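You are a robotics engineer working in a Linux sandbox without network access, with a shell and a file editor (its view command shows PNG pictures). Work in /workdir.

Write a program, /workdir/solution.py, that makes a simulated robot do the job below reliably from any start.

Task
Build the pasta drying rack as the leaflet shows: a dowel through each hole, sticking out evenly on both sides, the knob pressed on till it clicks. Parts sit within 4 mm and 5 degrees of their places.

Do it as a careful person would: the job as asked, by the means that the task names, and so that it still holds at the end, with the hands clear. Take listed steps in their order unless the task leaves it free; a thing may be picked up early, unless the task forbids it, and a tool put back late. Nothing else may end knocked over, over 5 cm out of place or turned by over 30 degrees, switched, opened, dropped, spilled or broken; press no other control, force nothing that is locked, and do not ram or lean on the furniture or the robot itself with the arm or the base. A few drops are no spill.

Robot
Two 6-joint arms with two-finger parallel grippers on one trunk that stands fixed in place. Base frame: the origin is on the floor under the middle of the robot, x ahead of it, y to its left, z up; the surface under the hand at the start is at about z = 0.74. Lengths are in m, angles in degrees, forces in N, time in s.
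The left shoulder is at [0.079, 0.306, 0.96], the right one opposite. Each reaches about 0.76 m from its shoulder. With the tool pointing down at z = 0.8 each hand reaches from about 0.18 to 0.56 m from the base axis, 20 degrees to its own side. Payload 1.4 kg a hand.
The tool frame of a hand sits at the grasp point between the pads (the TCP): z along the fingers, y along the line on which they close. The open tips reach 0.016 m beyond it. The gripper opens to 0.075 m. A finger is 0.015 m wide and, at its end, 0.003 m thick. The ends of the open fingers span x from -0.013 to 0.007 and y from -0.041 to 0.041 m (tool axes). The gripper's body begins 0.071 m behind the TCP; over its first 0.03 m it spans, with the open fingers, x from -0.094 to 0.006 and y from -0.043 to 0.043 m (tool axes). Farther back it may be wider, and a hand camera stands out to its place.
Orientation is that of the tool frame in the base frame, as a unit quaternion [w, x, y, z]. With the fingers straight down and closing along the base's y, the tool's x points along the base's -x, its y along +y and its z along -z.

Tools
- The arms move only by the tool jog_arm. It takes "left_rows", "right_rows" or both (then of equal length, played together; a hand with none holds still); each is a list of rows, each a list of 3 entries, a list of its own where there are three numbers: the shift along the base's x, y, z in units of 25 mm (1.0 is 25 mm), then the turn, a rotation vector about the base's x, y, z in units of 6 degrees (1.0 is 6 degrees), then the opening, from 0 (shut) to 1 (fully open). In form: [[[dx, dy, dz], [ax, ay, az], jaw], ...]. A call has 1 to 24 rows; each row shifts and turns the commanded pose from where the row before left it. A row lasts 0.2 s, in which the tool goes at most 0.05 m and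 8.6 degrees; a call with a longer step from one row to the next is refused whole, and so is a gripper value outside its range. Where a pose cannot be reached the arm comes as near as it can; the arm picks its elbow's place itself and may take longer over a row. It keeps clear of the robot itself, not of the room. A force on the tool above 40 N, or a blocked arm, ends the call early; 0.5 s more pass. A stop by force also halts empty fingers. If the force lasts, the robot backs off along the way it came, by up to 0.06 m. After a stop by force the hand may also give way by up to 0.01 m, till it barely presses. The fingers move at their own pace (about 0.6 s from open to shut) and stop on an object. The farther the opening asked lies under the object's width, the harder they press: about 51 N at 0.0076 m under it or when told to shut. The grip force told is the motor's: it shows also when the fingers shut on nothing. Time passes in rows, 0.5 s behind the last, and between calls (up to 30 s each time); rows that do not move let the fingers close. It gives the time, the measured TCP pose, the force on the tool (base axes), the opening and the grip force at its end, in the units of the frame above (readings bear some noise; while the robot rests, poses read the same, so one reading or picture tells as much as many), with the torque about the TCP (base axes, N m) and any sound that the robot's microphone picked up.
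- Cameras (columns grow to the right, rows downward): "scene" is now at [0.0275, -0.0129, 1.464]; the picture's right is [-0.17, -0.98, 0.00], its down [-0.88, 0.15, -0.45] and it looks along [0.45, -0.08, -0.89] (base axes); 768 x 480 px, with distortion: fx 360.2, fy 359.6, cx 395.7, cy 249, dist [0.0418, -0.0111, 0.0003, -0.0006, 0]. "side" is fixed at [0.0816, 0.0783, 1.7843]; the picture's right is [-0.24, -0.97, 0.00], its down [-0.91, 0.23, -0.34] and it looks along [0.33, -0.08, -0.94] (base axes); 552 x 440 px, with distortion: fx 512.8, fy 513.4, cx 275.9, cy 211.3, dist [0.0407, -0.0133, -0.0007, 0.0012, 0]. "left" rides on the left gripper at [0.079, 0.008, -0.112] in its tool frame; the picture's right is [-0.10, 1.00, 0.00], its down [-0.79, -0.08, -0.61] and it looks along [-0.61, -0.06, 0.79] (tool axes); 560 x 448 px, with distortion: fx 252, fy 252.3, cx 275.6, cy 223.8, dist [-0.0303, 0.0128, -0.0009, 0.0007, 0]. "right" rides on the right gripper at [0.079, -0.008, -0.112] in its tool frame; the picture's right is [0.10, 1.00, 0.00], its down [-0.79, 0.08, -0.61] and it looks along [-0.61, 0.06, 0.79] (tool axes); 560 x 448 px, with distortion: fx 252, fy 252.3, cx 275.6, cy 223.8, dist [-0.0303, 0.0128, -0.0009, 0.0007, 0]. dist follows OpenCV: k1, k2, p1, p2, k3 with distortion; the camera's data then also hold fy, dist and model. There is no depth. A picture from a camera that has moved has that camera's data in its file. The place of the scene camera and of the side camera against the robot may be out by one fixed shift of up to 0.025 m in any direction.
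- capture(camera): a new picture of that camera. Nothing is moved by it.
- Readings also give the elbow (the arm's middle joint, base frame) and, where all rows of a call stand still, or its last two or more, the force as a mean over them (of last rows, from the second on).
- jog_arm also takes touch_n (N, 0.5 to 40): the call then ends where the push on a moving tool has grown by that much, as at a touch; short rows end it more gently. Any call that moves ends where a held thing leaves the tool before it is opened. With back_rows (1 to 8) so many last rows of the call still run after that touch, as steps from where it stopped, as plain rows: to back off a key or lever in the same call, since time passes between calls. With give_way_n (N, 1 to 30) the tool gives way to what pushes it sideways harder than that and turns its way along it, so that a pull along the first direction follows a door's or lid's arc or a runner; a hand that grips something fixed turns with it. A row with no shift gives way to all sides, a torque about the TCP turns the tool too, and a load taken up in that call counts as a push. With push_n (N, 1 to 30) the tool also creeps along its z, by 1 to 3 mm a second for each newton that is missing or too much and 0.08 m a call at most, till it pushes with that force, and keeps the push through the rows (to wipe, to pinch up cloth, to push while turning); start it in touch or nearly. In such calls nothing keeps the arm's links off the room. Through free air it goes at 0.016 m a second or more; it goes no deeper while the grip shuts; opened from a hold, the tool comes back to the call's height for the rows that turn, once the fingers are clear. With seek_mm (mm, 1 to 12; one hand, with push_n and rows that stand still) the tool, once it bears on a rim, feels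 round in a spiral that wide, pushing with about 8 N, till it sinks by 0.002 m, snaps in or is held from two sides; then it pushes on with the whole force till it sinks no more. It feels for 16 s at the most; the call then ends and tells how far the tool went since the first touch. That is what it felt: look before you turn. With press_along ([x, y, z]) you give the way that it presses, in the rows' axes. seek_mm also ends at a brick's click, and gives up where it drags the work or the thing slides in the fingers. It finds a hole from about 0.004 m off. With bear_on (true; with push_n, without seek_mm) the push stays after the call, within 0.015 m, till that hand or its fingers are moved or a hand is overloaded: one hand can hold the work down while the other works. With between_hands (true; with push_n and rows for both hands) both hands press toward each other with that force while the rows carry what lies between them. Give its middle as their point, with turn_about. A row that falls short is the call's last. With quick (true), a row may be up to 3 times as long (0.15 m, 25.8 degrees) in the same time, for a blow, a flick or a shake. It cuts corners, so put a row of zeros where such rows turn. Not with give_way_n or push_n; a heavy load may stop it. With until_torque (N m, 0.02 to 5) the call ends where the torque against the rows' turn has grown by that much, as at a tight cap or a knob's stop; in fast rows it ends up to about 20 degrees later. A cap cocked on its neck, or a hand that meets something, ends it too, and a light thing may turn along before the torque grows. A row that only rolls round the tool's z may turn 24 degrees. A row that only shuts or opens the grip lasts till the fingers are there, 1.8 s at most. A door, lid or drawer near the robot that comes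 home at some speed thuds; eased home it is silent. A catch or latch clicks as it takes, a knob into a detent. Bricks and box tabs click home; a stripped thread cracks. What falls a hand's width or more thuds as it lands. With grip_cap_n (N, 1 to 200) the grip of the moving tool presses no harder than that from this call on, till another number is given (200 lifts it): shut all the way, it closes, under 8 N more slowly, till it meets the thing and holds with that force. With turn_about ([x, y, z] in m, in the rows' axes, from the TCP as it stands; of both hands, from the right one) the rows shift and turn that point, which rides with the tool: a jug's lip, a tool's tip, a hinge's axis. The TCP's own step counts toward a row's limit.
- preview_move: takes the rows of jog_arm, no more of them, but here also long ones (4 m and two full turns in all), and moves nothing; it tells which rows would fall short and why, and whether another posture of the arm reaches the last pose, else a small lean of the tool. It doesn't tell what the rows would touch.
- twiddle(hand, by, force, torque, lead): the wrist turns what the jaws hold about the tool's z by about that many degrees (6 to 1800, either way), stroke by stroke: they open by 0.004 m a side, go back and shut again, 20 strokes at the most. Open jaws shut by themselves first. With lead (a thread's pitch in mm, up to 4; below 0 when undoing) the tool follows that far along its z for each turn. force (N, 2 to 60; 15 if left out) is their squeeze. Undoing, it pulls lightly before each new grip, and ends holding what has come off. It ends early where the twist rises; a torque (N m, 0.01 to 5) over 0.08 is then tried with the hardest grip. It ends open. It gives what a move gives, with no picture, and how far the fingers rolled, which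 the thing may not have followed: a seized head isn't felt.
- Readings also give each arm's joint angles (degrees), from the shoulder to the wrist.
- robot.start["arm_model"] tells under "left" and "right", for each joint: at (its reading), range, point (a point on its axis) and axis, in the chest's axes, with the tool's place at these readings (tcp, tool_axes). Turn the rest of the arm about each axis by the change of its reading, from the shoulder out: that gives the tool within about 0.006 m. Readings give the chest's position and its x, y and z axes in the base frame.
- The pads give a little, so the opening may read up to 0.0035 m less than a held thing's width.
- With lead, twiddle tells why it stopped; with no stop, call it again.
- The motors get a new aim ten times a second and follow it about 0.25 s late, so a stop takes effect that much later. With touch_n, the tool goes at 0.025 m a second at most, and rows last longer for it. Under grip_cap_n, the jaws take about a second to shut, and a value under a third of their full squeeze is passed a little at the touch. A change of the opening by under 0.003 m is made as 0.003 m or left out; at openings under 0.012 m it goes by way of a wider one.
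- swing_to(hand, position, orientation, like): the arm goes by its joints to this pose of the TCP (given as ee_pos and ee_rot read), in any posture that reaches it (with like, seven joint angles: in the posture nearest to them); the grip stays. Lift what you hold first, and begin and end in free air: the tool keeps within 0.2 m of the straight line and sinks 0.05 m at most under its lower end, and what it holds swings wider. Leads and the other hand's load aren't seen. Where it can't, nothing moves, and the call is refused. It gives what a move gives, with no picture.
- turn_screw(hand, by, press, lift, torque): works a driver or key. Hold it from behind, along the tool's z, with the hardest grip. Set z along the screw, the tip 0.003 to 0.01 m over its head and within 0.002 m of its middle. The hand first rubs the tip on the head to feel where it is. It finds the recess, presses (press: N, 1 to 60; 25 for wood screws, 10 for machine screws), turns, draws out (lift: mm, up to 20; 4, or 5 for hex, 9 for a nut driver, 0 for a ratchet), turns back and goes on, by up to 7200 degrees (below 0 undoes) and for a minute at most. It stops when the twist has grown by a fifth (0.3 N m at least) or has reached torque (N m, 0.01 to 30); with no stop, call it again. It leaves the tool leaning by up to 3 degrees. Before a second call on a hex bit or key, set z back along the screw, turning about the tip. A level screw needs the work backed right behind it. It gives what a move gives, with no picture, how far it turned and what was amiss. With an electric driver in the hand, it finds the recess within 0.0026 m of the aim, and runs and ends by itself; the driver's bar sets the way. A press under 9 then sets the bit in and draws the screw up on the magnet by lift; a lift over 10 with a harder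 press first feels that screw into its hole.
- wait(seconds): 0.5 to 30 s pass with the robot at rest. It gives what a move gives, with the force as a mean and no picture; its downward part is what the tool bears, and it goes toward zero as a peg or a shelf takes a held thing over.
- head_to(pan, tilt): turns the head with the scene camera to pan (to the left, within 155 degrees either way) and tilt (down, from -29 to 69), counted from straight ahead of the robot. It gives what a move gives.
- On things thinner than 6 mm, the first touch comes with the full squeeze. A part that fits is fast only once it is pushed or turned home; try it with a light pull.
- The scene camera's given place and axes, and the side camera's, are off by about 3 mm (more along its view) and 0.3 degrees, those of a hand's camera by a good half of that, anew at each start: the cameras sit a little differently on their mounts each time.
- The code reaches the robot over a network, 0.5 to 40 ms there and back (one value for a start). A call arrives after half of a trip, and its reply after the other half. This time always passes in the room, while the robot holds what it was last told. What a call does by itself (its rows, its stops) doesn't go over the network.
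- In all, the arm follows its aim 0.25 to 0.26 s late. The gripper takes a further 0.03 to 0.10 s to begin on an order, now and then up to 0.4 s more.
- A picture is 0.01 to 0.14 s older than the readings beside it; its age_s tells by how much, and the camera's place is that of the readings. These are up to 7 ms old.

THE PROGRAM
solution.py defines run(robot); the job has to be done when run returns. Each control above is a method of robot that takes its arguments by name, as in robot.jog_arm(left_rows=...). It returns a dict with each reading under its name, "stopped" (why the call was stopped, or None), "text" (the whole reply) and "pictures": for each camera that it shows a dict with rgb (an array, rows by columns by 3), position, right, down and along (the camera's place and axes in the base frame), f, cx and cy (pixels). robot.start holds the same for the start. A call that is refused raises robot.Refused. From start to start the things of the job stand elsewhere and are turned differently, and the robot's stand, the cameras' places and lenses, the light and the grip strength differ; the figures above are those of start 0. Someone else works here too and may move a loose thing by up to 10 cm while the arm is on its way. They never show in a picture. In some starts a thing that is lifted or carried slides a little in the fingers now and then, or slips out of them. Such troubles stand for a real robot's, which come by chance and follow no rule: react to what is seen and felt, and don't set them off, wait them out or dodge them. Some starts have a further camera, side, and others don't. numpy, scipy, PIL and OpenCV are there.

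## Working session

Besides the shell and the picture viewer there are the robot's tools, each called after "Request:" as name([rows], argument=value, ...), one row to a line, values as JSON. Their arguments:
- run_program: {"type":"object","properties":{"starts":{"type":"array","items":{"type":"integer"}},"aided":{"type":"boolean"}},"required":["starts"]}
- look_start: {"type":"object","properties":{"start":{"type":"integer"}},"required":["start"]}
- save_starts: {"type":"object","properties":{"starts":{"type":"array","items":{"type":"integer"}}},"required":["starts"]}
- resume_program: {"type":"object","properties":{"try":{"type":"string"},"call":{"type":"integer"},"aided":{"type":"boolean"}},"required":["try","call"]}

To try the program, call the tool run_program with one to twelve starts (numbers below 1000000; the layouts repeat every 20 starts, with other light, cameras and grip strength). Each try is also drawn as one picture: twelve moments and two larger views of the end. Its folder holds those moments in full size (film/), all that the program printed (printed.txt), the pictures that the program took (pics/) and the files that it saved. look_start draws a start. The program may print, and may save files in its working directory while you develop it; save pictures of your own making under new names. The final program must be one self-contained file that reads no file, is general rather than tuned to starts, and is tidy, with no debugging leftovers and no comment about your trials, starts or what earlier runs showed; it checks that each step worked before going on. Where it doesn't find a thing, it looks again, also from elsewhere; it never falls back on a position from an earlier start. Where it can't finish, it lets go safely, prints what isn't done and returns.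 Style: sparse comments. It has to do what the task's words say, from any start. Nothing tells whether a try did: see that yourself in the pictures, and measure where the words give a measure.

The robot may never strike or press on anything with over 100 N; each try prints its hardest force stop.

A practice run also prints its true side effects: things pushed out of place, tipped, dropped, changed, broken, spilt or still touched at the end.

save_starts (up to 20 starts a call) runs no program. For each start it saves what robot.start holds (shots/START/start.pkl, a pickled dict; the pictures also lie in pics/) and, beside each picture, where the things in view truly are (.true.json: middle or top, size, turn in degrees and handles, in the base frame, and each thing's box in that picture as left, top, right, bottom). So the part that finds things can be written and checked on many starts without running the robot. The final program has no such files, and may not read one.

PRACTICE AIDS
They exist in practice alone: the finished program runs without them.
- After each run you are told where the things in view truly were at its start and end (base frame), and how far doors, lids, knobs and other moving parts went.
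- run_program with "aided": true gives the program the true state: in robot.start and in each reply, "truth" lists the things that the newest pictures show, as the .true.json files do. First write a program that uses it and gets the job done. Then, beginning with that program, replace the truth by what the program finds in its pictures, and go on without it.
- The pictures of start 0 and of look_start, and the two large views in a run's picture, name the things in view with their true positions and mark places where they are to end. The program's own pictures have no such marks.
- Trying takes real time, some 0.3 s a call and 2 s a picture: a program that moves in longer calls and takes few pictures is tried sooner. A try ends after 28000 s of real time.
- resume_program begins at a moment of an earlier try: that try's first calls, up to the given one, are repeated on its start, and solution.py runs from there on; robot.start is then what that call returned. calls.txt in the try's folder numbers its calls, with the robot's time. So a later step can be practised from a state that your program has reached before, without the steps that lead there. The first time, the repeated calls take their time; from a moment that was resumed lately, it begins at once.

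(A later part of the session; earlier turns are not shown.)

```bash
cd /workdir; cat src/d_arm.py; cat src/e_rig.py
```

```text
# ---------------------------------------------------------------- arms

OPENING = 0.075
PARKED = rad([-50, -10, 115, 60, 90, 0])
LEVERS = np.array([0.45, 0.45, 0.4, 0.25, 0.2, 0.15])
STIFFNESS = np.array([330, 330, 450, 13, 13, 13])
FINGER = np.array([[-0.003, 0.002, 0.006, 0.009], [-0.006, 0.002, -0.008, 0.012], [-0.014, 0.004, -0.026, 0.017],
                   [-0.012, 0.010, -0.048, 0.018], [-0.04, 0.008, -0.05, 0.018], [-0.012, 0.014, -0.068, 0.02],
                   [-0.046, 0.014, -0.068, 0.02], [-0.078, 0.012, -0.068, 0.02]])
FINGERTIPS = [0, 1, len(FINGER), len(FINGER) + 1]
PALM = np.array([[x, y, -0.082, 0.022] for x in (-0.015, -0.073) for y in (-0.033, 0, 0.033)]
                + [[-0.044, 0, z, 0.034] for z in (-0.11, -0.145, -0.185)])
STALK = np.array([[x, 0, -0.125, 0.011] for x in (0.0, 0.02, 0.04, 0.06)] + [[0.085, 0, -0.12, 0.022]])
LINKS = [(4, 4, 0, 0.042), (3, 3, 0, 0.045), (2, 2, 0, 0.065), (1, 2, 0.7, 0.05),
         (2, 3, 0.25, 0.048), (2, 3, 0.5, 0.048), (2, 3, 0.75, 0.048)]
SHOULDER = [(0, 0, 0, 0.052), (1, 1, 0, 0.05), (1, 2, 0.17, 0.045), (1, 2, 0.35, 0.045)]


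class Trouble(Exception):
    pass


class Slipped(Trouble):
    pass


def travel(a, b):
    return norm((a - b) * LEVERS, axis=-1)


def hand_beads(width):
    finger = FINGER + [0, width / 2, 0, 0]
    return np.vstack([finger, finger * [1, -1, 1, 1], PALM])


def carried(T, beads):
    P = apply(T, beads[:, :3])
    return np.concatenate([P, np.broadcast_to(beads[:, 3:], P.shape[:-1] + (1,))], -1)


def strung(P, links):
    """Spheres between the joints' points."""
    return np.stack([np.insert(P[..., a, :] * (1 - s) + P[..., b, :] * s, 3, r, -1) for a, b, s, r in links], -2)


def headroom(beads):
    """Height above whatever may lie on the table."""
    return (beads[..., 2] - beads[..., 3]).min(-1) - TABLE - 0.03


class Obstacles:
    """The solids of some bodies, and spheres."""

    def __init__(self, bodies, beads=()):
        solids = [(b.world, *s) for b in bodies for s in b.shape.solids]
        back = inv([T @ shift((lo + hi) / 2) for T, lo, hi, _ in solids]).astype(np.float32)
        self.R, self.p = back[:, :3, :3].transpose(2, 1, 0).reshape(3, -1), back[:, :3, 3].T
        self.half = np.array([(hi - lo) / 2 for _, lo, hi, _ in solids], np.float32).T
        self.radius, self.beads = np.array([s[3] for s in solids], np.float32), np.array(beads, np.float32)

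    def distance(self, beads):
        P = beads[..., :3].reshape(-1, 3).astype(np.float32)
        d = abs((P @ self.R).reshape(len(P), *self.p.shape) + self.p) - self.half
        out = np.maximum(d, 0)
        d = (np.sqrt((out * out).sum(1)) + np.minimum(d.max(1), 0) - self.radius).min(1)
        if len(self.beads):
            c = self.beads[:, :3]
            apart = np.sqrt(np.maximum((P * P).sum(1)[:, None] - 2 * P @ c.T + (c * c).sum(1), 0))
            d = np.minimum(d, (apart - self.beads[:, 3]).min(1) - 0.012)
        return (d.reshape(beads.shape[:-1]) - beads[..., 3]).min(-1)


class Arm:
    def __init__(self, rig, side, reply):
        self.rig, self.side, belief = rig, side, rig.belief
        self.chain = Chain(reply['arm_model'][side], reply['chest position'])
        self.flange = belief.forget(Flange(self.chain), np.diag(rad([0.9, 0.9, 0.9, 2.0, 2.0, 2.0]) ** 2))
        self.hand = belief.forget(Body(np.eye(4), self.flange), spread(0.9, 0.2))
        self.told = None
        self.read(reply)
        self.mount = inv(self.told) @ camera_pose(reply['pictures'][side])
        self.eye = belief.forget(Body(self.mount.copy(), self.hand), spread(1.5, 0.2))
        self.aim, self.jaw, self.balks = self.told, self.width, []

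    def read(self, reply):
        w, *v = reply[self.side + '_ee_rot']
        self.width = reply[self.side + '_width']
        self.update(pose(Rotation.from_quat([*v, w]).as_matrix(), reply[self.side + '_ee_pos']))

    def update(self, told):
        """Play and sag are learnt from pictures, but hold only near where they were seen."""
        if self.told is not None:
            d = gap(told, self.told)
            way = norm(d[:3]) + 0.2 * norm(d[3:])
            keep = np.exp(-way / 0.12) * (1 - 0.05 * ramp(way, 0.0005, 0.002))
            self.hand.T = nudge(np.eye(4), keep * gap(self.hand.T, np.eye(4)))
            self.rig.belief.fade(self.hand, keep, (1 - keep ** 2) * spread(0.9, 0.2))
        self.told = told
        self.flange.q = self.chain.inverse(told)
        self.flange.step(0.0)

    @property
    def T(self):
        return self.hand.world

    @property
    def q(self):
        return self.flange.q

    @property
    def other(self):
        return self.rig.arms[self is self.rig.arms[0]]

    @property
    def load(self):
        return next((b for b in self.rig.parts if b.parent is self.hand), None)

    def joints(self, T):
        """The joint readings at which the hand truly has this pose."""
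        return self.chain.inverse(T @ inv(self.hand.T)) - self.flange.offsets

    def error(self, T):
        return gap(self.chain.forward(self.joints(T))[0], self.told)

    def beads(self, q, width=None, loaded=True):
        """Spheres that fill the arm and what it holds."""
        T, P, _ = self.chain.forward(q + self.flange.offsets)
        own = [hand_beads(self.width if width is None else width), STALK]
        own += [carried(inv(self.T) @ b.world, b.shape.beads) for b in self.rig.things if loaded and b.rides_on(self.hand)]
        return np.concatenate([carried(T @ self.hand.T, np.vstack(own)), strung(P, LINKS)], -2)

    def tuck(self, q, width):
        """The room between the hand and the robot's own body, which the robot reckons from the readings."""
        T, P, _ = self.chain.forward(q)
        hand, shoulder = carried(T, np.vstack([hand_beads(width), STALK[-1:]])), strung(P, SHOULDER)[..., None, :]
        apart = norm(hand[..., None, :, :3] - shoulder[..., :3], axis=-1) - hand[..., None, :, 3] - shoulder[..., 3]
        return np.minimum(apart.min((-1, -2)), self.rig.trunk.distance(hand) - 0.005)

    def obstacles(self, skip=(), beads=()):
        return Obstacles([b for b in self.rig.standing + self.rig.fixtures if b not in skip and not b.rides_on(self.hand)], beads)

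    def comfort(self, T, obstacles, width, loaded=False):
        """Degrees or millimetres to spare at the worst pose of each sequence; the fingertips may go close."""
        Q = self.joints(T)
        spare = self.chain.margin(Q).min(-1) - 4
        for q in self.balks:
            spare = np.minimum(spare, 1 + 250 * travel(Q, q).min(-1))
        good = spare > 0
        if good.any():
            beads = self.beads(Q[good], width, loaded)
            beads[..., FINGERTIPS, 3] -= 0.008
            room = np.minimum(obstacles.distance(beads), 2 * self.tuck(Q[good], width))
            spare[good] = np.minimum(spare[good], 1000 * room.min(-1))
        return 30 * np.tanh(spare / 30)

    def rows(self, aims):
        steps = gap(np.array(aims), np.array([self.aim, *aims[:-1]]))
        jaw = min(self.jaw / OPENING, 1.0)
        return {self.side + '_rows': [[(d[:3] / 0.025).tolist(), (deg(d[3:]) / 6).tolist(), jaw] for d in steps]}

    def reaches(self, aims):
        with suppress(self.rig.robot.Refused):
            return 'fall short' not in self.rig.robot.preview_move(**self.rows(aims[::-(len(aims) // 24 + 1)][::-1]))['text']

    def play(self, aims, rest=2, **options):
        """Send the arm through these commanded poses, one row each."""
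        aims = list(aims) + [[self.aim, *aims][-1]] * rest
        for k in range(0, len(aims), 24):
            reply = self.rig.call('jog_arm', **self.rows(aims[k:k + 24]), **options)
            stopped = reply['stopped'] or 'out of reach' in reply['text'] and 'out of reach'
            self.aim = self.told if stopped else aims[k:k + 24][-1]
            self.rig.feel()
            if stopped:
                self.balks.append(self.q)
                raise Trouble(f'the {self.side} arm was stopped: {stopped}')

    def shift(self, d, pace=0.02, rest=2):
        d = np.r_[d, np.zeros(6 - len(d))]
        n = int(max(norm(d[:3]) / pace, norm(d[3:]) / min(6 * pace, rad(7)))) + 1
        self.play([nudge(self.aim, d * k / n) for k in range(1, n + 1)], rest)

    def line(self, T, pace=0.012):
        self.shift(self.error(T), pace)

    def settle(self, T, within=0.0012):
        self.line(T)
        for _ in range(3):
            d = self.error(T)
            if norm(d[:3]) > 0.009:
                raise Trouble(f'something is in the way of the {self.side} hand')
            if norm(d[:3]) > within or norm(d[3:]) > 6 * within:
                self.shift(d, rest=1)

    def grip(self, width, force=200):
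        self.jaw = width
        try:
            self.play([], grip_cap_n=force)
        except Slipped:
            raise
        except Trouble:
            self.play([])

    def bear(self, force, steady):
        """Add to the force on what the hand holds, by bending the soft joints, and keep it over the steady pose."""
        q = self.chain.inverse(self.aim) + force @ self.chain.jacobian(self.q)[:3] / STIFFNESS
        drift = gap(steady, self.told) * [1, 1, 0, 1, 1, 1]
        self.shift(gap(self.chain.forward(q)[0], self.aim) + 0.6 * drift, 0.004, 1)

    def route(self, goal, clearance):
        """Joint-space waypoints to the goal that keep clear of everything, or None."""
        obstacles, ends = self.obstacles(beads=self.other.beads(self.other.q, loaded=False)), np.array([self.q, goal])

        def room(Q):
            width = max(self.width, self.jaw)
            beads = self.beads(Q, width)
            return np.stack([obstacles.distance(beads), headroom(beads), self.tuck(Q, width) + 0.005], -1)

        def clear(Q):
            need = np.minimum(clearance, (at_ends - 0.002 + 0.12 * travel(Q[:, None], ends)[..., None]).min(1))
            return (room(Q) >= need).all(1)

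        def free(a, b):
            return clear(np.linspace(a, b, int(travel(a, b) / 0.012) + 2)).all()

        at_ends = room(ends)
        if at_ends[1, 0] < min(at_ends[0, 0], -0.01) or self.chain.margin(goal) < 1:
            return None
        if free(*ends):
            return [goal]
        rng, first, last = self.rig.rng, [], []
        for scatter in (0.25, 0.5):
            T = self.chain.forward(ends)[0][rng.integers(2, size=300)]
            away = rng.normal(size=(300, 3)) * 0.15 * scatter + 0.05 * Z - T[:, :3, 2] * rng.uniform(0, 0.12, (300, 1))
            vias = ends[0] + rng.uniform(size=(500, 1)) * (goal - ends[0]) + rng.normal(size=(500, 6)) * scatter
            vias = np.vstack([self.chain.inverse(shift(away) @ T), vias + rad([0, -15, -5, 0, 0, 0])])
            vias = vias[self.chain.margin(vias) > 4]
            vias = vias[clear(vias)]
            vias = vias[np.argsort(travel(vias[:, None], ends).sum(1))]
            for via in np.vstack([vias[:80], vias[80::4]]):
                a, b = free(ends[0], via), free(via, goal)
                if a and b:
                    return [via, goal]
                pairs = [(via, q) for q in last if a] + [(p, via) for p in first if b]
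                for p, q in sorted(pairs, key=lambda pair: travel(*pair))[:6]:
                    if free(p, q):
                        return [p, q, goal]
                first, last = first + [via] * int(a), last + [via] * int(b)
        return None

    def trace(self, path):
        aims, start = [], self.chain.inverse(self.aim)
        for end in path:
            n, excess = 0, 2
            while excess > 1:
                n = max(n + 1, int(n * excess))
                leg = self.chain.forward(np.linspace(start, end, n + 1))[0]
                steps = gap(leg[1:], leg[:-1])
                excess = max(norm(steps[:, :3], axis=1).max() / 0.035, norm(steps[:, 3:], axis=1).max() / rad(8))
            aims, start = aims + list(leg[1:]) + [leg[-1]], end
        return aims

    def go(self, goal):
        """Move through free air to a pose or to joint angles."""
        goal = self.joints(goal) if goal.ndim == 2 else goal
        for clearance in (0.022, 0.04, 0.011):
            path = self.route(goal, clearance)
            if path and self.reaches(aims := self.trace(path)):
                return self.play(aims)
        self.balks.append(goal)
        raise Trouble(f'there is no free way for the {self.side} arm')

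    def park(self):
        if self.load is None and travel(self.q, PARKED) > 0.03:
            self.go(PARKED)

    def back_off(self):
        """Get clear of what is near, by the straight move that leaves most room."""
        ways = unit(np.array([Z, X + 0.6 * Z, -self.T[:3, 2], Z - self.T[:3, 2]]))
        moves = ways[:, None] * np.array([0.04, 0.02])[:, None]
        T = shift(moves.reshape(-1, 1, 3) * [[0.5], [1]]) @ self.T
        obstacles = self.obstacles(beads=self.other.beads(self.other.q, loaded=False))
        ease = self.comfort(T.reshape(-1, 1, 4, 4), obstacles, self.width, True).reshape(-1, 2).sum(1)
        self.shift(moves.reshape(-1, 3)[np.argmax(ease + 3 * np.repeat(ways[:, 2], 2))])

    def viewpoints(self, points, near, far, sweep=(), count=9000):
        """Free postures in which this hand's camera sees all the points, and the camera's places in them."""
        rng, points = self.rig.rng, np.atleast_2d(points)
        toward = unit(rng.normal(size=(count, 3)) * [1, 1, 0.7] + 0.5 * unit(points[0] - self.chain.base) - 0.7 * Z)
        side = unit(np.cross(Z, toward))
        R = np.stack([np.cross(side, toward), side, toward], -1) @ turn(Z, rng.normal(size=count) * 70)
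        R = R @ turn(Y, rng.uniform(6, 50, count)) @ turn(X, rng.uniform(-25, 25, count))
        eyes = points.mean(0) - toward * rng.uniform(near, far, (count, 1))
        T = pose(R, eyes - R @ self.eye.T[:3, 3])
        Q, C = self.joints(T), apply(inv(T @ self.eye.T), points)
        keep = (self.chain.margin(Q) > 8) & (abs(C[..., :2]) < C[..., 2:] * [0.95, 0.78]).all((1, 2))
        Q, T, eyes, other = Q[keep], T[keep], eyes[keep], self.other.beads(self.other.q, loaded=False)
        keep = (sight(self.eye.T[:3, 3], apply(inv(T), points), hand_beads(OPENING)) > 0.003).all(1)
        keep &= (sight(eyes, points, other) > 0).all(1)
        Q, eyes = Q[keep], eyes[keep]
        beads = self.beads(Q, OPENING)
        keep = (self.obstacles(beads=np.vstack([other, *sweep])).distance(beads) > 0.025) & (headroom(beads) > 0.01)
        keep &= self.tuck(Q, OPENING) > 0.01
        if keep.sum() < 25 and count < 30000:
            return self.viewpoints(points, near, 1.1 * far, sweep, 4 * count)
        return Q[keep], eyes[keep]

    def visit(self, Q, score):
        """Go to the best of these postures that can be got to."""
        self.jaw = OPENING
        for k in np.argsort(-score)[:6]:
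            try:
                self.go(Q[k])
                return k
            except Slipped:
                raise
            except Trouble:
                continue
        raise Trouble(f'the {self.side} camera has no place to look from')


# ---------------------------------------------------------------- the robot and what it knows of the table

Handling = namedtuple('Handling', 'name grasps turns opening width way tip depth')


def grasps_from_above(places, tilts, depth, yaws=(0,)):
    return np.array([shift(place) @ spin(Z, yaw) @ spin(Y, -tilt) @ pose(DOWN) @ shift([0.003, 0, -depth])
                     for place in places for yaw in yaws for tilt in tilts])


POST_GRASPS = grasps_from_above(np.outer([0.098, 0.118, 0.146, 0.166], X), range(-25, 6, 5), 0.002)
HANDLING = {
    FOOT: Handling('foot', grasps_from_above([[0, (FOOT_HALF[1] + MORTISE_HALF[1]) / 2, 0.023]], range(-20, 21, 10), 0.009, (0, 180)),
                   spin(Z, [0, 180]), 0.067, FOOT_HALF[1] - MORTISE_HALF[1], -Z, np.zeros(3), 0.0),
    POST: Handling('post', np.concatenate([spin(Z, roll) @ pose(LYING.T) @ POST_GRASPS for roll in (0, 90, 180, 270)]),
                   spin(Z, [0]), 0.055, 2 * POST_HALF, -Z, np.zeros(3), TENON),
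    DOWEL: Handling('dowel', grasps_from_above([-0.112 * X], range(-40, 41, 10), 0.004, (0, 180)),
                    spin(Z, [0, 180]), 0.03, 2 * DOWEL_RADIUS, X, DOWEL_HALF * X, DOWEL_HALF + POST_HALF),
    KNOB: Handling('knob', grasps_from_above([0 * X], (0, 10, 20, 25, 30, 35, 40, 45), 0.005),
                   spin(Z, np.arange(0, 360, 15)), 0.055, 2 * KNOB_RADIUS, -Z, -KNOB_RADIUS * Z, PIN)}


def fixture(lo, hi, T=np.eye(4)):
    shape = Shape()
    shape.solids = [(np.array(lo, float), np.array(hi, float), 0.0)]
    return Body(T, shape=shape)


def doubtful(found, least=0.45):
    return [b for b, (hits, in_sight) in found.items() if in_sight >= 10 and hits < (least - 0.2 * (b.shape is KNOB)) * in_sight]


class Rig:
    def __init__(self, robot):
        self.robot, self.belief, self.rng = robot, Belief(), np.random.default_rng(0)
        self.parts = [self.belief.forget(Body(np.eye(4), None, shape), spread(0, 0))
                      for shape in [FOOT, POST, KNOB] + [DOWEL] * len(HOLES)]
        self.foot, self.post, self.knob, *self.dowels = self.parts
        self.missing, self.untouched, self.holes = list(self.parts), set(self.parts), [None] * len(HOLES)
        self.fixtures = [fixture([-1, -2, 0], [2, 2, TABLE]), fixture([-0.3, -0.43, 0.795], [0.158, 0.43, 0.862]),
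                         fixture([-0.05, -0.04, 0.8], [0.05, 0.04, 1.5])]
        self.trunk = Obstacles(self.fixtures[1:])
        self.gains = {name: white_balance(pic) for name, pic in robot.start['pictures'].items()}
        self.arms = [Arm(self, side, robot.start) for side in ('left', 'right')]
        self.scene_eye, self.sounds = None, []

    @property
    def things(self):
        """The parts whose places are known."""
        return [b for b in self.parts if not any(b is m or b.rides_on(m) for m in self.missing)]

    @property
    def rack(self):
        return [b for b in self.parts if b.rides_on(self.foot)]

    @property
    def standing(self):
        """What the arms must avoid: a rack that has shifted still stands near its old place."""
        return self.things + ([self.foot] + self.rack if self.rack and self.foot in self.missing else [])

    def lose(self, body):
        if body not in self.missing:
            self.missing.append(body)
        self.untouched.discard(body)
        self.holes = [None if dowel is body else dowel for dowel in self.holes]
        body.T, body.parent = body.world, None

    def call(self, name, **arguments):
        try:
            reply = getattr(self.robot, name)(**arguments)
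        except self.robot.Refused as refusal:
            raise Trouble(f'{name} was refused: {refusal}')
        for arm in self.arms:
            arm.read(reply)
        self.sounds.append(str(reply.get('heard', '')))
        return reply

    def feel(self):
        for arm in self.arms:
            body = arm.load
            if body and arm.width < 0.6 * HANDLING[body.shape].width:
                self.lose(body)
                raise Slipped(f'the {HANDLING[body.shape].name} slipped out of the {arm.side} hand')

    def picture(self, arm=None):
        name = arm.side if arm else 'scene'
        pic = self.robot.capture(camera=name)['pictures'][name]
        if arm:
            arm.update(camera_pose(pic) @ inv(arm.mount))
        elif self.scene_eye is None:
            self.scene_eye = self.belief.forget(Body(camera_pose(pic)), spread(12, 0.35))
        beads = [carried(a.T, hand_beads(a.width)) if a is arm else a.beads(a.q, loaded=False) for a in self.arms]
        return View(pic, arm.eye if arm else self.scene_eye, np.vstack(beads), self.gains[name])

    def slacken(self, body, mm, degrees):
        """Allow for a held body having slid in the fingers."""
        B = np.eye(6)
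        B[:3, 3:] = -skew(body.T[:3, 3])
        self.belief.loosen(body, B @ spread(mm, degrees) @ B.T)

    def jostle(self, much=1):
        """Allow for the rack having been touched."""
        self.belief.loosen(self.foot, much ** 2 * spread([1.2, 1.2, 0.05], [0.1, 0.1, 0.5]))
        if self.post.parent is self.foot:
            self.belief.loosen(self.post, spread(0.1, [0.8, 0.8, 0.4]))

    def unsettle(self, body, much=1):
        """Allow for a body having shifted in the ways that are open to it."""
        if body.parent is None:
            self.belief.loosen(body, much ** 2 * spread([2, 2, 0.1], [0.05, 0.05, 1]))
        elif body.parent is self.foot:
            self.jostle(1.5 * much)
        elif body.parent is self.post:
            self.belief.loosen(body, spread([1.5 * much, 0.3, 0.3], [0, 0.8, 0.8], body.T[:3, :3]))
        else:
            self.slacken(body, much * np.array([2, 0.5, 2]), much * np.array([0.5, 1.5, 0.7]))

    def observe(self, views, bodies):
        """Learn from the views; gives the bodies that aren't where they were believed to be."""
        belief, bodies = self.belief, [b for b in bodies if b in self.things]
        prior, found = belief.save(), belief.fit(views, bodies, self.things)
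        for much, least in ((1, 0.75), (4, 0.45)):
            weak, first = doubtful(found, least), belief.save()
            if weak:
                belief.restore(prior)
                for body in weak:
                    self.unsettle(body, much)
                wider, again = belief.save(), belief.fit(views, bodies, self.things)
                if sum(again[b][0] - found[b][0] * (1.08 if b in weak else 1) for b in bodies) > 3:
                    prior, found = wider, again
                else:
                    belief.restore(first)
        astray = doubtful(found)
        long = [b for b in bodies if b.shape.spine and b not in astray and b.parent is not self.foot]
        slid = {b: apply(b.T, d * b.shape.spine[0]) for b in long if (d := overshoot(views, b, self.things))}
        if astray or slid:
            belief.restore(prior)
            for body, origin in slid.items():
                axis = body.shape.spine[0]
                body.T = body.T @ shift(axis * (apply(inv(body.T), origin) @ axis))
                belief.loosen(body, spread(3 * axis, 0, body.T[:3, :3]))
            belief.fit(views, [b for b in bodies if b not in astray], self.things)
        return astray

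    def choose(self, views, body, ways):
        """Try each way in which the body may lie and keep the best, if the views bear it out."""
        best, kept, bodies = -np.inf, None, [body] + [b for b in self.parts if b.rides_on(body)]
        for T in ways:
            with self.belief.supposing():
                body.T = T
                found = self.belief.fit(views, bodies, self.things)
                hits, in_sight = sum(found.values())
                if hits >= 4 and body not in doubtful(found) and 2 * hits - in_sight > best + 1:
                    best, kept = 2 * hits - in_sight, self.belief.save()
        if kept:
            self.belief.restore(kept)
        return kept is not None

    def find(self, view):
        for shape in HANDLING:
            wanted = [b for b in self.missing if b.shape is shape]
            if shape is FOOT and self.rack:
                tries, doubt = [shift(NEARBY) @ self.foot.T], spread([14, 14, 0.3], [0.1, 0.1, 7])
            else:
                tries, doubt = guesses(view, shape, len(wanted) + 3, self.things), spread([6, 6, 0.6], [0.1, 0.1, 2])
            for ways in tries if wanted else []:
                body, saved = wanted[0], self.belief.save()
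                body.T = ways[0]
                self.belief.forget(body, doubt if body in self.untouched or shape is FOOT else spread([7, 7, 6], 2))
                self.belief.tie(body, view.eye)
                self.missing.remove(body)
                if self.choose([view], body, ways):
                    wanted.remove(body)
                else:
                    self.missing.append(body)
                    self.belief.restore(saved)
                if not wanted:
                    break

    def look_around(self):
        """Views of the table: first from the head, then from the hands."""
        for arm in self.arms:
            arm.park()
        yield self.picture()
        for y in (0.05, -0.1, 0.25, -0.3, 0.0, -0.2):
            arm, spot = self.arms[y < 0], np.array([self.rng.uniform(0.3, 0.45), y, TABLE])
            if arm.load is None:
                Q, eyes = arm.viewpoints(spot, 0.36, 0.45)
                arm.visit(Q, unit(eyes - spot)[:, 2])
                yield self.picture(arm)
                arm.park()

    def survey(self):
        """Check the parts that lie or stand on the table, and find those that are missing."""
        for view in self.look_around():
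            loose = [b for b in self.things if b.parent is None]
            for body in loose:
                self.unsettle(body)
            for body in self.observe([view], loose):
                self.lose(body)
            self.find(view)
            if not self.missing:
                return
        raise Trouble('not found: ' + ', '.join(HANDLING[b.shape].name for b in self.missing))

    def calibrate(self):
        """Learn each arm's joint offsets from unlike views of the parts."""
        for arm in self.arms:
            arm.other.park()
            seen = []
            for _ in range(4):
                large = [b for b in (self.foot, self.post) if b in self.things]
                if len(large) < 2:
                    raise Trouble('a part was moved')
                Q, eyes = arm.viewpoints([self.foot.place, apply(self.post.world, 0.14 * Z)], 0.27, 0.36)
                room = np.minimum(arm.obstacles().distance(arm.beads(Q)), headroom(arm.beads(Q)))
                novelty = np.min([norm(Q - q, axis=1) for q in seen] or [Q[:, 0] * 0], 0)
                seen.append(Q[arm.visit(Q, np.minimum(novelty, 1.3) + unit(eyes - self.foot.place)[:, 2]
                                        + np.minimum(room, 0.06) * 30)])
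                view = self.picture(arm)
                for body in self.observe([view], large + [self.knob] if len(seen) == 1 else self.things):
                    if body in large:
                        self.lose(body)

    def furnish(self):
        """Fence off the leaflet, the dowel rests and whatever stands beside the parts."""
        for arm in self.arms:
            arm.park()
        view = self.picture()
        self.observe([view], self.things)
        P = np.vstack([carried(b.world, b.shape.beads) for b in self.things])
        self.area = P[:, :2].min(0), P[:, :2].max(0)
        (_, right), (far, left) = self.area
        score, T = find_leaflet(view)
        if score < 0.15 or T[0, 3] < far:
            T = shift([far + 0.015, 0, TABLE])
        self.fixtures += [fixture([0, -0.5, -0.1], [0.1, 0.9, 0.31], T @ spin(Y, LEAFLET_LEAN)),
                          fixture([0, left + 0.085, 0], [1, 1, 0.83]), fixture([0, -1, 0], [1, right - 0.085, 0.83])]
        self.rests = [fixture([-0.017, -0.02, -0.02], [0.017, 0.02, -0.003], d.world @ shift(end * X))
                      for d in self.dowels for end in (-0.083, 0.083)]
```

```bash
cd /workdir; cat src/b_vision.py
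```

```text
# ---------------------------------------------------------------- parts and their edges

TABLE = 0.74
FOOT_HALF, FOOT_HEIGHT, MORTISE_HALF = (0.085, 0.065), 0.03, (0.0145, 0.0095)
POST_HALF, TENON, TENON_HALF, POST_TOP, PIN = 0.014, 0.022, 0.009, 0.272, 0.010
HOLES, HOLE_RADIUS = 0.084 + 0.024 * np.arange(8), 0.0054
DOWEL_HALF, DOWEL_RADIUS, KNOB_RADIUS = 0.14, 0.005, 0.016
KNOB_PROFILE = np.array([[8.9, 13.2, 14.9, 15.7, 14.6, 10.2, 4], [-16, -7, -3, 2, 8, 14, 17]]) / 1000  # radii, heights
WOOD, PALE, RED, DARK, LIGHT = range(5)


def edge_rows(P, T, N1, N2, colour, depth, weight):
    """One row per sample: point, tangent, the normals of both faces, colour, breadth of the faces, weight."""
    n = len(P)
    return np.hstack([np.broadcast_to(v, (n, 3)) for v in (P, T, N1, N2)] + [np.tile([colour, depth, weight], (n, 1))])


def line(a, b, N1, N2, colour, depth, step, weight=1.0):
    a, b = np.asarray(a, float), np.asarray(b, float)
    n = max(3, int(norm(b - a) / step))
    s = np.linspace(0.002, norm(b - a) - 0.002, n)[:, None]
    return edge_rows(a + unit(b - a) * s, unit(b - a), N1, N2, colour, depth, weight)


def ring(centre, normal, radius, colour, depth, inward=False, n=16):
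    u = unit(np.cross(normal, X if abs(normal[0]) < 0.8 else Y))
    a = np.arange(n)[:, None] * 2 * np.pi / n
    out = np.cos(a) * u + np.sin(a) * np.cross(normal, u)
    return edge_rows(centre + radius * out, np.cross(normal, out), normal, -out if inward else out, colour, depth, 1.0)


def box_edges(lo, hi, step):
    rows, size = [], hi - lo
    for k in range(3):
        i, j = (k + 1) % 3, (k + 2) % 3
        for si in (-1, 1):
            for sj in (-1, 1):
                a = np.where(si * np.eye(3)[i] + sj * np.eye(3)[j] > 0, hi, lo)
                rows.append(line(a, a + size[k] * np.eye(3)[k], si * np.eye(3)[i], sj * np.eye(3)[j],
                                 WOOD, min(size[i], size[j]), step if size[k] > 0.05 else 0.004))
    return np.vstack(rows)


class Shape:
    """Fixed edges, boxes (lo, hi), rods (a, b, radius) and knobs (centre, radius); long parts have a spine."""

    def __init__(self, rims=(), cuts=(), boxes=(), rods=(), balls=(), spine=None):
        self.rims, self.cuts, self.boxes, self.rods, self.balls, self.spine = rims, cuts, boxes, rods, balls, spine
        self.swell = 1.0 if rods else 0.5 if balls else 0.2
        self.solids = ([(lo, hi, 0.0) for lo, hi in boxes] + list(rods) + [(c, c, r) for c, r in balls])
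        beads = []
        for lo, hi, r in self.solids:
            r, inset = r or 0.7 * min(hi - lo), 0 if r else min(hi - lo) / 2
            grid = [np.linspace(a + inset, b - inset, int((b - a - 2 * inset) / 0.024 + 1.9)) for a, b in zip(lo, hi)]
            beads += [[*p, r] for p in np.stack(np.meshgrid(*grid), -1).reshape(-1, 3)]
        self.beads = np.array(beads)

    def edges(self, eye, focal):
        """The samples that face the eye; columns 6 to 8 then point away from the material."""
        out = []
        for rows, cut in [(r, False) for r in self.rims] + [(r, True) for r in self.cuts]:
            v = eye - rows[:, :3]
            c1, c2 = (unit(v) * rows[:, 6:9]).sum(1), (unit(v) * rows[:, 9:12]).sum(1)
            rows, scale = rows.copy(), rows[:, 13] * focal / norm(v, axis=1)
            if cut:
                seen = c1 * scale > 2.0
                rows[:, 6:9] = rows[:, 9:12]
            else:
                front, back = np.maximum(c1, c2) * scale, np.minimum(c1, c2) * scale
                seen = (front > 2.0) & ((back < 0.3) | (back > 3.0) & (rows[:, 12] == WOOD))
                rows[:, 14] *= np.where(back > 3.0, 0.6, np.where(np.minimum(abs(c1), abs(c2)) * scale < 3.5, 0.5, 1))
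                rows[:, 6:9] += rows[:, 9:12]
            out.append(rows[seen])
        for a, b, radius in self.rods:
            side = unit(np.cross(b - a, eye - a))
            off = np.cross(unit(b - a), np.cross(eye - a, unit(b - a)))
            k = min(radius / norm(off), 0.9)
            for s in (-1, 1):
                n = s * side * np.sqrt(1 - k * k) + k * unit(off)
                out.append(line(a + radius * n, b + radius * n, n, n, PALE, 2 * radius, 0.005))
        for centre, radius in self.balls:
            k = radius / norm(eye - centre)
            rows = ring(centre, unit(eye - centre), radius, RED, radius, n=56)
            n = rows[:, 9:12] * np.sqrt(1 - k * k) + k * rows[:, 6:9]
            r, z = KNOB_PROFILE[:, np.argmax(np.c_[norm(n[:, :2], axis=1), n[:, 2]] @ KNOB_PROFILE, 1)]
            rows[:, :3], rows[:, 6:9] = np.c_[unit(n[:, :2]) * r[:, None], z], n
            out.append(rows[(z > -radius) & (n[:, 2] < 0.85)])  # the top shines white
        return np.vstack(out)

    def hides(self, eye, P, margin):
        d, hidden = P - eye, np.zeros(len(P), bool)
        for lo, hi in self.boxes:
            t = (np.array([lo - margin, hi + margin])[:, None] - eye) / np.where(abs(d) < 1e-9, 1e-9, d)
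            enter, leave = t.min(0).max(1), t.max(0).min(1)
            hidden |= (enter < leave) & (enter < 1) & (leave > 0)
        for a, b, radius in list(self.rods) + [(c, c + 1e-6 * X, r) for c, r in self.balls]:
            e, w = b - a, eye - a
            dd, de = (d * d).sum(1), d @ e
            s = np.clip((dd * (w @ e) - de * (d @ w)) / (dd * (e @ e) - de * de + 1e-18), 0, 1)
            t = np.clip((s * de - d @ w) / dd, 0, 1)
            hidden |= norm(w + t[:, None] * d - s[:, None] * e, axis=1) < radius + margin
        return hidden


def hole_axis(k):
    return Y if k % 2 == 0 else X


def make_shapes():
    lo, hi = np.array([-FOOT_HALF[0], -FOOT_HALF[1], 0]), np.array([*FOOT_HALF, FOOT_HEIGHT])
    rim = box_edges(lo, hi, 0.008)
    rim[rim[:, 2] < 0.001, 14] = 0.4
    a, b, top = MORTISE_HALF[0] * X, MORTISE_HALF[1] * Y, FOOT_HEIGHT * Z
    cuts = [line(top + s * u - v, top + s * u + v, Z, -s * unit(u), WOOD, 0.018, 0.0025)
            for u, v in ((a, b), (b, a)) for s in (-1, 1)]
    foot = Shape([rim], [np.vstack(cuts)], [(lo, hi)])
    body = np.array([-POST_HALF, -POST_HALF, TENON]), np.array([POST_HALF, POST_HALF, POST_TOP])
    tenon = np.array([-TENON_HALF, -POST_HALF, 0]), np.array([TENON_HALF, POST_HALF, TENON])
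    rim, low = box_edges(*body, 0.005), box_edges(*tenon, 0.004)
    rim = rim[(rim[:, 2] > TENON + 0.001) | (abs(rim[:, 0]) > POST_HALF - 0.001)]
    cuts = [ring(z * Z + s * POST_HALF * hole_axis(k), s * hole_axis(k), HOLE_RADIUS, WOOD, 0.009, True)
            for k, z in enumerate(HOLES) for s in (-1, 1)]
    post = Shape([rim, low[low[:, 2] < TENON - 0.001]], [np.vstack(cuts)], [body, tenon],
                 spine=(Z, 0, POST_TOP, POST_HALF, WOOD))
    ends = [ring(s * DOWEL_HALF * X, s * X, DOWEL_RADIUS - 0.0003, PALE, 0.03) for s in (-1, 1)]
    dowel = Shape(ends, rods=[(-DOWEL_HALF * X, DOWEL_HALF * X, DOWEL_RADIUS)],
                  spine=(X, -DOWEL_HALF, DOWEL_HALF, DOWEL_RADIUS, PALE))
    base = ring(-KNOB_RADIUS * Z, -Z, KNOB_PROFILE[0, 0], RED, 0.02, n=28)
    return foot, post, dowel, Shape([base], balls=[(0.0015 * Z, KNOB_RADIUS - 0.0005)])


FOOT, POST, DOWEL, KNOB = make_shapes()


# ---------------------------------------------------------------- fitting poses to pictures

def spread(mm, degrees, R=None):
    """Covariance of a nudge from its deviations along the columns of R."""
    C = np.diag(np.r_[np.ones(3) * mm / 1000, np.ones(3) * rad(degrees)] ** 2 + 1e-12)
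    B = np.kron(np.eye(2), np.eye(3) if R is None else R)
    return B @ C @ B.T


def ramp(v, lo, hi):
    return np.clip((v - lo) / (hi - lo), 0, 1)


def camera_pose(pic):
    return frame(pic['right'], pic['down'], pic['along'], pic['position'])


def sight(eye, P, beads):
    """By how much the lines from the eye to the points miss the spheres."""
    eye = eye[..., None, :]
    d, c = P - eye, beads[..., :3] - eye
    along, length = d @ flip(c), (d * d).sum(-1)[..., None]
    t = np.clip(along / length, 0, 1)
    miss = np.sqrt(np.maximum((c * c).sum(-1)[..., None, :] - 2 * t * along + t * t * length, 0))
    return (miss - beads[..., None, :, 3]).min(-1)


class Body:
    """A pose in its parent's frame."""

    def __init__(self, T, parent=None, shape=None):
        self.T, self.parent, self.shape, self.basis = T, parent, shape, np.eye(6)

    @property
    def world(self):
        return self.T if self.parent is None else self.parent.world @ self.T

    @property
    def place(self):
        return self.world[:3, 3]

    def rides_on(self, other):
        return self.parent is not None and (self.parent is other or self.parent.rides_on(other))

    def step(self, d):
        self.T = nudge(self.T, d)


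class Flange(Body):
    """The end of an arm; what is unknown about it are the offsets of the joints' readings."""

    def __init__(self, chain):
        super().__init__(np.eye(4))
        self.chain, self.q, self.offsets = chain, chain.q0, np.zeros(6)

    def step(self, d):
        self.offsets = self.offsets + d
        self.T, self.basis = self.chain.forward(self.q + self.offsets)[0], self.chain.jacobian(self.q + self.offsets)


class View:
    """A picture, its colour classes and the body that stands for its camera."""

    def __init__(self, pic, eye, beads, gain=1.0):
        self.eye, self.beads = eye, beads
        self.f, self.c = np.array([pic['f'], pic.get('fy', pic['f'])]), np.array([pic['cx'], pic['cy']])
        self.dist = np.array(pic.get('dist', np.zeros(5)), float)
        self.rgb = cv2.GaussianBlur((np.asarray(pic['rgb'])[..., :3] * gain).astype(np.float32), (0, 0), 0.7)
        self.size = np.array(self.rgb.shape[1::-1])
        log = np.log(self.rgb + 4)
        a, b = log[..., 0] - log[..., 1], log[..., 1] - log[..., 2]
        warm, top = a - 0.45 * b, self.rgb.max(2)
        red = ramp(a - 1.2 * b, 0.22, 0.38)
        wood = ramp(warm, 0.07, 0.14) * (1 - ramp(a - 1.2 * b, 0.3, 0.45))
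        pale = ramp(b, 0.12, 0.2) * (1 - ramp(warm, 0.07, 0.14)) * ramp(top, 45, 70) * ramp(a, -0.04, -0.01)
        dark = (1 - ramp(top, 95, 120)) * (1 - ramp(a + b, 0.22, 0.32))
        light = ramp(top, 90, 120) * (1 - ramp(abs(a - 0.02) + abs(b - 0.07), 0.11, 0.19))
        self.log, self.kinds = log, np.dstack([wood, pale, red, dark, light]).astype(np.float32)

    def project(self, P):
        C = apply(inv(self.eye.world), P)
        z = np.maximum(C[..., 2], 1e-3)
        x, y = C[..., 0] / z, C[..., 1] / z
        k1, k2, p1, p2, k3 = self.dist
        r2 = np.minimum(x * x + y * y, 2.5)
        s = 1 + r2 * (k1 + r2 * (k2 + r2 * k3))
        return np.stack([x * s + 2 * p1 * x * y + p2 * (r2 + 2 * x * x),
                         y * s + p1 * (r2 + 2 * y * y) + 2 * p2 * x * y], -1) * self.f + self.c

    def rays(self, uv):
        K = np.array([[self.f[0], 0, self.c[0]], [0, self.f[1], self.c[1]], [0, 0, 1]])
        n = cv2.undistortPoints(np.array(uv, float).reshape(-1, 1, 2), K, self.dist)[:, 0]
        return unit(np.c_[n, np.ones(len(n))] @ self.eye.world[:3, :3].T)

    def sees(self, P, margin=-0.004):
        return sight(self.eye.place, P, self.beads) > margin

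    def blocked(self, P, other, behind=False):
        """Whether the other body hides the points, or, if asked, stands behind them in the picture."""
        eye, back = self.eye.place, inv(other.world)
        margin = 0.0008 + 1.2 * norm(other.place - eye) / self.f[0]
        return other.shape.hides(apply(back, eye), apply(back, P + 3 * behind * (P - eye)), margin)

    def within(self, uv, border=0):
        return ((uv >= border) & (uv <= self.size - 1 - border)).all(-1)

    @staticmethod
    def sample(image, uv, mode=cv2.INTER_LINEAR):
        return cv2.remap(image, uv.astype(np.float32), None, mode, borderMode=cv2.BORDER_REPLICATE)


class Outline:
    """The edge samples of one body that a view should show."""

    def __init__(self, view, body, others, border=4):
        self.view, self.body = view, body
        eye, T = view.eye.world[:3, 3], body.world
        rows = body.shape.edges(apply(inv(T), eye), view.f[0])
        P = apply(T, rows[:, :3])
        keep = view.within(view.project(P), border) & ((P - eye) @ view.eye.world[:3, 2] > 0.03) & (P[:, 2] > TABLE - 0.02)
        rows, P = rows[keep], P[keep]
        keep = view.sees(P) & ~body.shape.hides(apply(inv(T), eye), rows[:, :3], -0.0012)
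        for other in others:
            if other is not body:
                keep &= ~view.blocked(P, other, other.shape is body.shape)
        rows, P = rows[keep], P[keep]
        self.points, self.colour, self.weight = rows[:, :3], rows[:, 12].astype(int), rows[:, 14]
        self.uv = view.project(P)
        along = unit(view.project(P + 1e-4 * rows[:, 3:6] @ T[:3, :3].T) - self.uv)
        out = view.project(P + 1e-4 * rows[:, 6:9] @ T[:3, :3].T) - self.uv
        n = along[:, ::-1] * [1, -1]
        self.normal = n * np.where((n * out).sum(1) < 0, -1, 1)[:, None]
        self.depth = rows[:, 13] * view.f[0] / norm(P - eye, axis=1)

    def derive(self):
        """Pixels of the samples, and their derivatives by a nudge of the body."""
        T = self.body.world
        P = apply(T, self.points)
        uv = self.view.project(P)
        D = np.stack([self.view.project(P + 1e-5 * e) - uv for e in (X, Y, Z)], -1) / 1e-5
        return uv, np.concatenate([D, np.cross((P - T[:3, 3])[:, None], D)], 2)

    def measure(self, reach):
        """Seek each sample's edge along its normal, as far as its reach."""
        view, rows, self.reach = self.view, np.arange(len(self.uv)), reach
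        s = np.arange(-np.ceil(reach.max()) - 3, np.ceil(reach.max()) + 3.01, 0.5)
        at = self.uv[:, None] + self.normal[:, None] * s[:, None]
        rgb, kinds = view.sample(view.rgb, at, cv2.INTER_CUBIC), view.sample(view.kinds, at)
        light = 255 * (np.maximum(rgb, 0) / 255) ** 1.5
        slope = norm(light[:, 5:-3] - light[:, 3:-5], axis=2)
        step = norm(np.log(np.maximum(rgb[:, 6:-2], 0) + 12) - np.log(np.maximum(rgb[:, 2:-6], 0) + 12), axis=2)
        own = kinds[rows, :, self.colour]
        inside = np.maximum(own[:, :-8], own[:, 1:-7])
        plain = 1 - 0.5 * (self.colour == PALE)[:, None] * own[:, 8:] * (step < 0.45)
        s = s[4:-4]
        peak = np.zeros(slope.shape, bool)
        peak[:, 1:-1] = (slope[:, 1:-1] >= slope[:, :-2]) & (slope[:, 1:-1] > slope[:, 2:])
        peak &= abs(s) <= reach[:, None] + 0.5
        k = np.argmax(peak * np.sqrt(np.minimum(step, 0.6)) * inside * plain * np.exp(-0.5 * (s / reach[:, None]) ** 2), 1)
        k = np.clip(k, 1, len(s) - 2)
        a, b, c = (slope[rows, k + d] for d in (-1, 0, 1))
        offset = s[k] + 0.25 * np.clip((a - c) / (a - 2 * b + c - 1e-9), -2, 2)
        self.seen = self.uv + self.normal * offset[:, None]
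        self.good = peak[rows, k] & (inside[rows, k] > 0.4) & (step[rows, k] > 0.07)
        self.trust = self.weight * self.good * ramp(step[rows, k], 0.03, 0.2) * plain[rows, k]
        self.polarity = np.clip((rgb[rows, k + 8] - rgb[rows, k]).mean(1) / 100, -1, 1)
        self.covered = kinds[:, len(s) // 2, DARK] > 0.5
        self.covered &= ~self.good

    def equations(self):
        """Normal equations for a nudge of the body. Blur and shading shift and widen an outline as a whole."""
        uv, J = self.derive()
        A = np.c_[np.einsum('ij,ijk->ik', self.normal, J), self.polarity, self.normal, np.ones(len(uv))]
        miss = ((self.seen - uv) * self.normal).sum(1)
        w = (self.trust / 0.45) ** 2 / (1 + (miss / (0.3 * self.reach)) ** 2) ** 1.5
        H, g = A.T @ (A * w[:, None]), A.T @ (w * miss)
        K = inv(H[6:, 6:] + np.diag(np.array([0.2, 0.12, 0.12, self.body.shape.swell]) ** -2))
        self.hit = self.good & (abs(miss - A[:, 6:] @ K @ g[6:]) < 0.9)
        return H[:6, :6] - H[:6, 6:] @ K @ H[6:, :6], g[:6] - H[:6, 6:] @ K @ g[6:]


class Belief:
    """One Gaussian over the errors of all bodies, arms and cameras: an iterated Kalman filter on picture edges."""

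    def __init__(self):
        self.slots, self.C = {}, np.zeros((0, 0))

    def forget(self, body, cov):
        if body not in self.slots:
            self.slots[body] = slice(len(self.C), len(self.C) + 6)
            self.C = np.pad(self.C, (0, 6))
        self.fade(body, 0.0, cov)
        return body

    def fade(self, body, keep, cov):
        s = self.slots[body]
        self.C[s] *= keep
        self.C[:, s] *= keep
        self.C[s, s] += cov

    def loosen(self, body, cov):
        self.fade(body, 1.0, cov)

    def jacobian(self, body, at):
        J = np.zeros((6, len(self.C)))
        while body is not None:
            if body in self.slots:
                B = np.kron(np.eye(2), body.parent.world[:3, :3] if body.parent else np.eye(3))
                B[:3, 3:] = -skew(at - body.place) @ B[3:, 3:]
                J[:, self.slots[body]] = B @ body.basis
            body = body.parent
        return J

    def between(self, body, other):
        return self.jacobian(body, body.place) - self.jacobian(other, body.place)

    def doubt(self, body, other, at):
        J = (self.jacobian(body, at) - self.jacobian(other, at))[:3]
        return np.sqrt(np.linalg.eigvalsh(J @ self.C @ J.T)[-1])

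    def tie(self, body, eye):
        """The body's place was read off this camera's picture, so it shares the camera's error."""
        J, ray, F = self.jacobian(eye, body.place), body.place - eye.place, np.eye(len(self.C))
        F[self.slots[body]][:2] += J[:2] - np.outer(ray[:2] / ray[2], J[2])
        self.C = F @ self.C @ F.T

    def attach(self, body, parent):
        T, P = body.world, parent.world if parent else np.eye(4)
        F = np.eye(len(self.C))
        F[self.slots[body]] = np.kron(np.eye(2), P[:3, :3].T) @ self.between(body, parent)
        self.C, body.parent, body.T = F @ self.C @ F.T, parent, inv(P) @ T

    def step(self, d):
        for body, s in self.slots.items():
            body.step(d[s])

    def save(self):
        return self.C.copy(), [(b, dict(vars(b))) for b in self.slots]

    def restore(self, saved):
        self.C = saved[0].copy()
        for body, values in saved[1]:
            vars(body).update(values)

    @contextmanager
    def supposing(self):
        saved = self.save()
        try:
            yield
        finally:
            self.restore(saved)

    def root(self):
        size, V = np.linalg.eigh(self.C)
        return V * np.sqrt(np.maximum(size, 0))

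    def search(self, view, bodies, others, L, rounds=6, count=700):
        """Coarse alignment: draw errors from the prior and give the draw that fits the picture best."""
        rng = np.random.default_rng(0)
        outlines = [o for o in (Outline(view, b, others, -15) for b in bodies) if len(o.uv)]
        if not outlines:
            return np.zeros(len(L))
        pick = rng.permutation(sum(len(o.uv) for o in outlines))[:260]
        J = np.concatenate([o.derive()[1] @ (self.between(o.body, view.eye) @ L) for o in outlines])[pick]
        uv, normal, colour, depth, weight = (np.concatenate([getattr(o, k) for o in outlines])[pick]
                                             for k in ('uv', 'normal', 'colour', 'depth', 'weight'))
        _, size, V = np.linalg.svd(np.einsum('ij,ijk->ik', normal, J) / np.sqrt(len(uv)), full_matrices=False)
        V, size = V[size > 0.15], size[size > 0.15]
        if not len(size) or size[0] < 1.0:
            return np.zeros(len(L))
        J = (J @ V.T).astype(np.float32)
        seeds, width = np.zeros((1, len(size))), np.full(len(size), 1.3)
        for tolerance in np.geomspace(np.clip(size[0] * 0.7, 2.0, 8.0), 1.5, rounds):
            z = np.vstack([seeds, seeds[rng.integers(len(seeds), size=count)] + rng.normal(size=(count, len(size))) * width])
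            at = uv + (z.astype(np.float32) @ J.reshape(-1, len(size)).T).reshape(len(z), -1, 2)
            inner = at - normal * np.minimum(tolerance, depth / 2)[:, None]
            outer = at + normal * np.minimum(tolerance, np.maximum(depth / 2, 2.5))[:, None]
            kinds = view.sample(view.kinds, inner)
            contrast = norm(view.sample(view.log, inner) - view.sample(view.log, outer), axis=2)
            match = np.take_along_axis(kinds, colour[None, :, None], 2)[..., 0] * ramp(contrast, 0.05, 0.4)
            match *= 1 - 0.4 * (colour == PALE) * view.sample(view.kinds, outer)[..., PALE]
            match = np.where(view.within(at), np.maximum(match, 0.35 * kinds[..., DARK]), 0.35)
            score = match @ weight / weight.sum() - 0.004 * (z * z).sum(1)
            seeds = z[np.argsort(-score)[:12]]
            width = np.minimum(width, np.maximum(0.8 * tolerance / size, 0.05))
        return V.T @ seeds[0]

    def fit(self, views, bodies, others, reaches=(4, 3, 2, 1.5, 1.5)):
        """Take in what the views show of the bodies, which the others may hide; gives samples on edges and in sight."""
        L, others = self.root(), list(bodies) + [b for b in others if b not in bodies]
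        n, z, free = len(L), np.zeros(len(L)), np.eye(len(L))
        for view in views:
            d = free @ self.search(view, bodies, others, L @ free)
            self.step(L @ d)
            z += d
            H = np.linalg.inv(free @ free.T)
            for o in (Outline(view, b, others) for b in bodies):
                A = np.einsum('ij,ijk->ik', o.normal, o.derive()[1]) @ self.between(o.body, view.eye) @ L
                H += A.T @ A / (0.1 * len(A) + 1)
            free = np.linalg.cholesky(np.linalg.inv(H))
        doubt = free @ free.T
        for reach in reaches:
            outlines = [o for o in (Outline(v, b, others) for v in views for b in bodies) if len(o.uv) > 3]
            for o in outlines:
                A = np.einsum('ij,ijk->ik', o.normal, o.derive()[1]) @ self.between(o.body, o.view.eye) @ L
                o.measure(np.clip(3 * np.sqrt(((A @ doubt) * A).sum(1)), reach, 10))
            for _ in range(2):
                H, g = np.eye(n), -z
                for o in outlines:
                    info, pull = o.equations()
                    B = self.between(o.body, o.view.eye) @ L
                    H, g = H + B.T @ info @ B, g + B.T @ pull
                d = np.linalg.solve(H, g)
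                self.step(L @ d)
                z += d
            doubt = inv(H)
        self.C = L @ doubt @ L.T
        return {b: sum((o.weight @ np.c_[o.hit, ~o.covered] for o in outlines if o.body is b), np.zeros(2)) for b in bodies}


def overshoot(views, body, others):
    """How far a long body has slid along itself, which its long edges don't tell, by where its outline ends."""
    axis, start, end, radius, colour = body.shape.spine
    s, shifts = np.arange(start - 0.08, end + 0.08, 0.001), np.arange(-60, 61)[:, None] / 1000
    P, axis, gain = apply(body.world, np.outer(s, axis)), body.world[:3, :3] @ axis, -60 * abs(shifts[:, 0])
    for view in views:
        ray = P - view.eye.place
        side = unit(np.cross(ray, axis))
        half = radius * (1 if colour == PALE else abs(side @ body.world[:3, :2]).sum(1)[:, None])
        across = half * np.array([-1, -0.55, 0, 0.55, 1]) + norm(ray, axis=1)[:, None] / view.f[0] * [-2, 0, 0, 0, 2]
        uv = view.project(P[:, None] + side[:, None] * across[..., None])
        kinds, log = view.sample(view.kinds, uv), view.sample(view.log, uv)
        inner, outer = kinds[:, 1:4, colour], kinds[:, ::4, colour]
        rims = ramp(norm(log[:, ::4] - log[:, 1:4:2], axis=2), 0.08, 0.25) * (1 - 0.7 * outer)
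        evidence = (inner.min(1) * np.sqrt(abs(rims.prod(1))) + inner.max(1) - 1) * (1 - kinds[:, 1:4, DARK].max(1))
        weight = np.minimum(norm(np.gradient(uv[:, 2], axis=0), axis=1), 1.2)
        weight *= view.within(uv, 2).all(1) & (ray @ view.eye.world[:3, 2] > 0.03) & view.sees(P, 0.003)
        for other in others:
            if other is not body:
                weight *= ~view.blocked(P, other, other.shape is body.shape or colour == WOOD and other.shape is FOOT)
        cap = 0.7 * radius * abs(ray @ axis) / norm(np.cross(ray, axis), axis=1)
        change = 1.0 * ((s > start + shifts - cap) & (s < end + shifts + cap))
        change -= change[len(shifts) // 2]
        gain += change @ (evidence * weight) - 0.25 * abs(change) @ weight
    return shifts[gain.argmax(), 0] if gain.max() > 2 else 0.0
```

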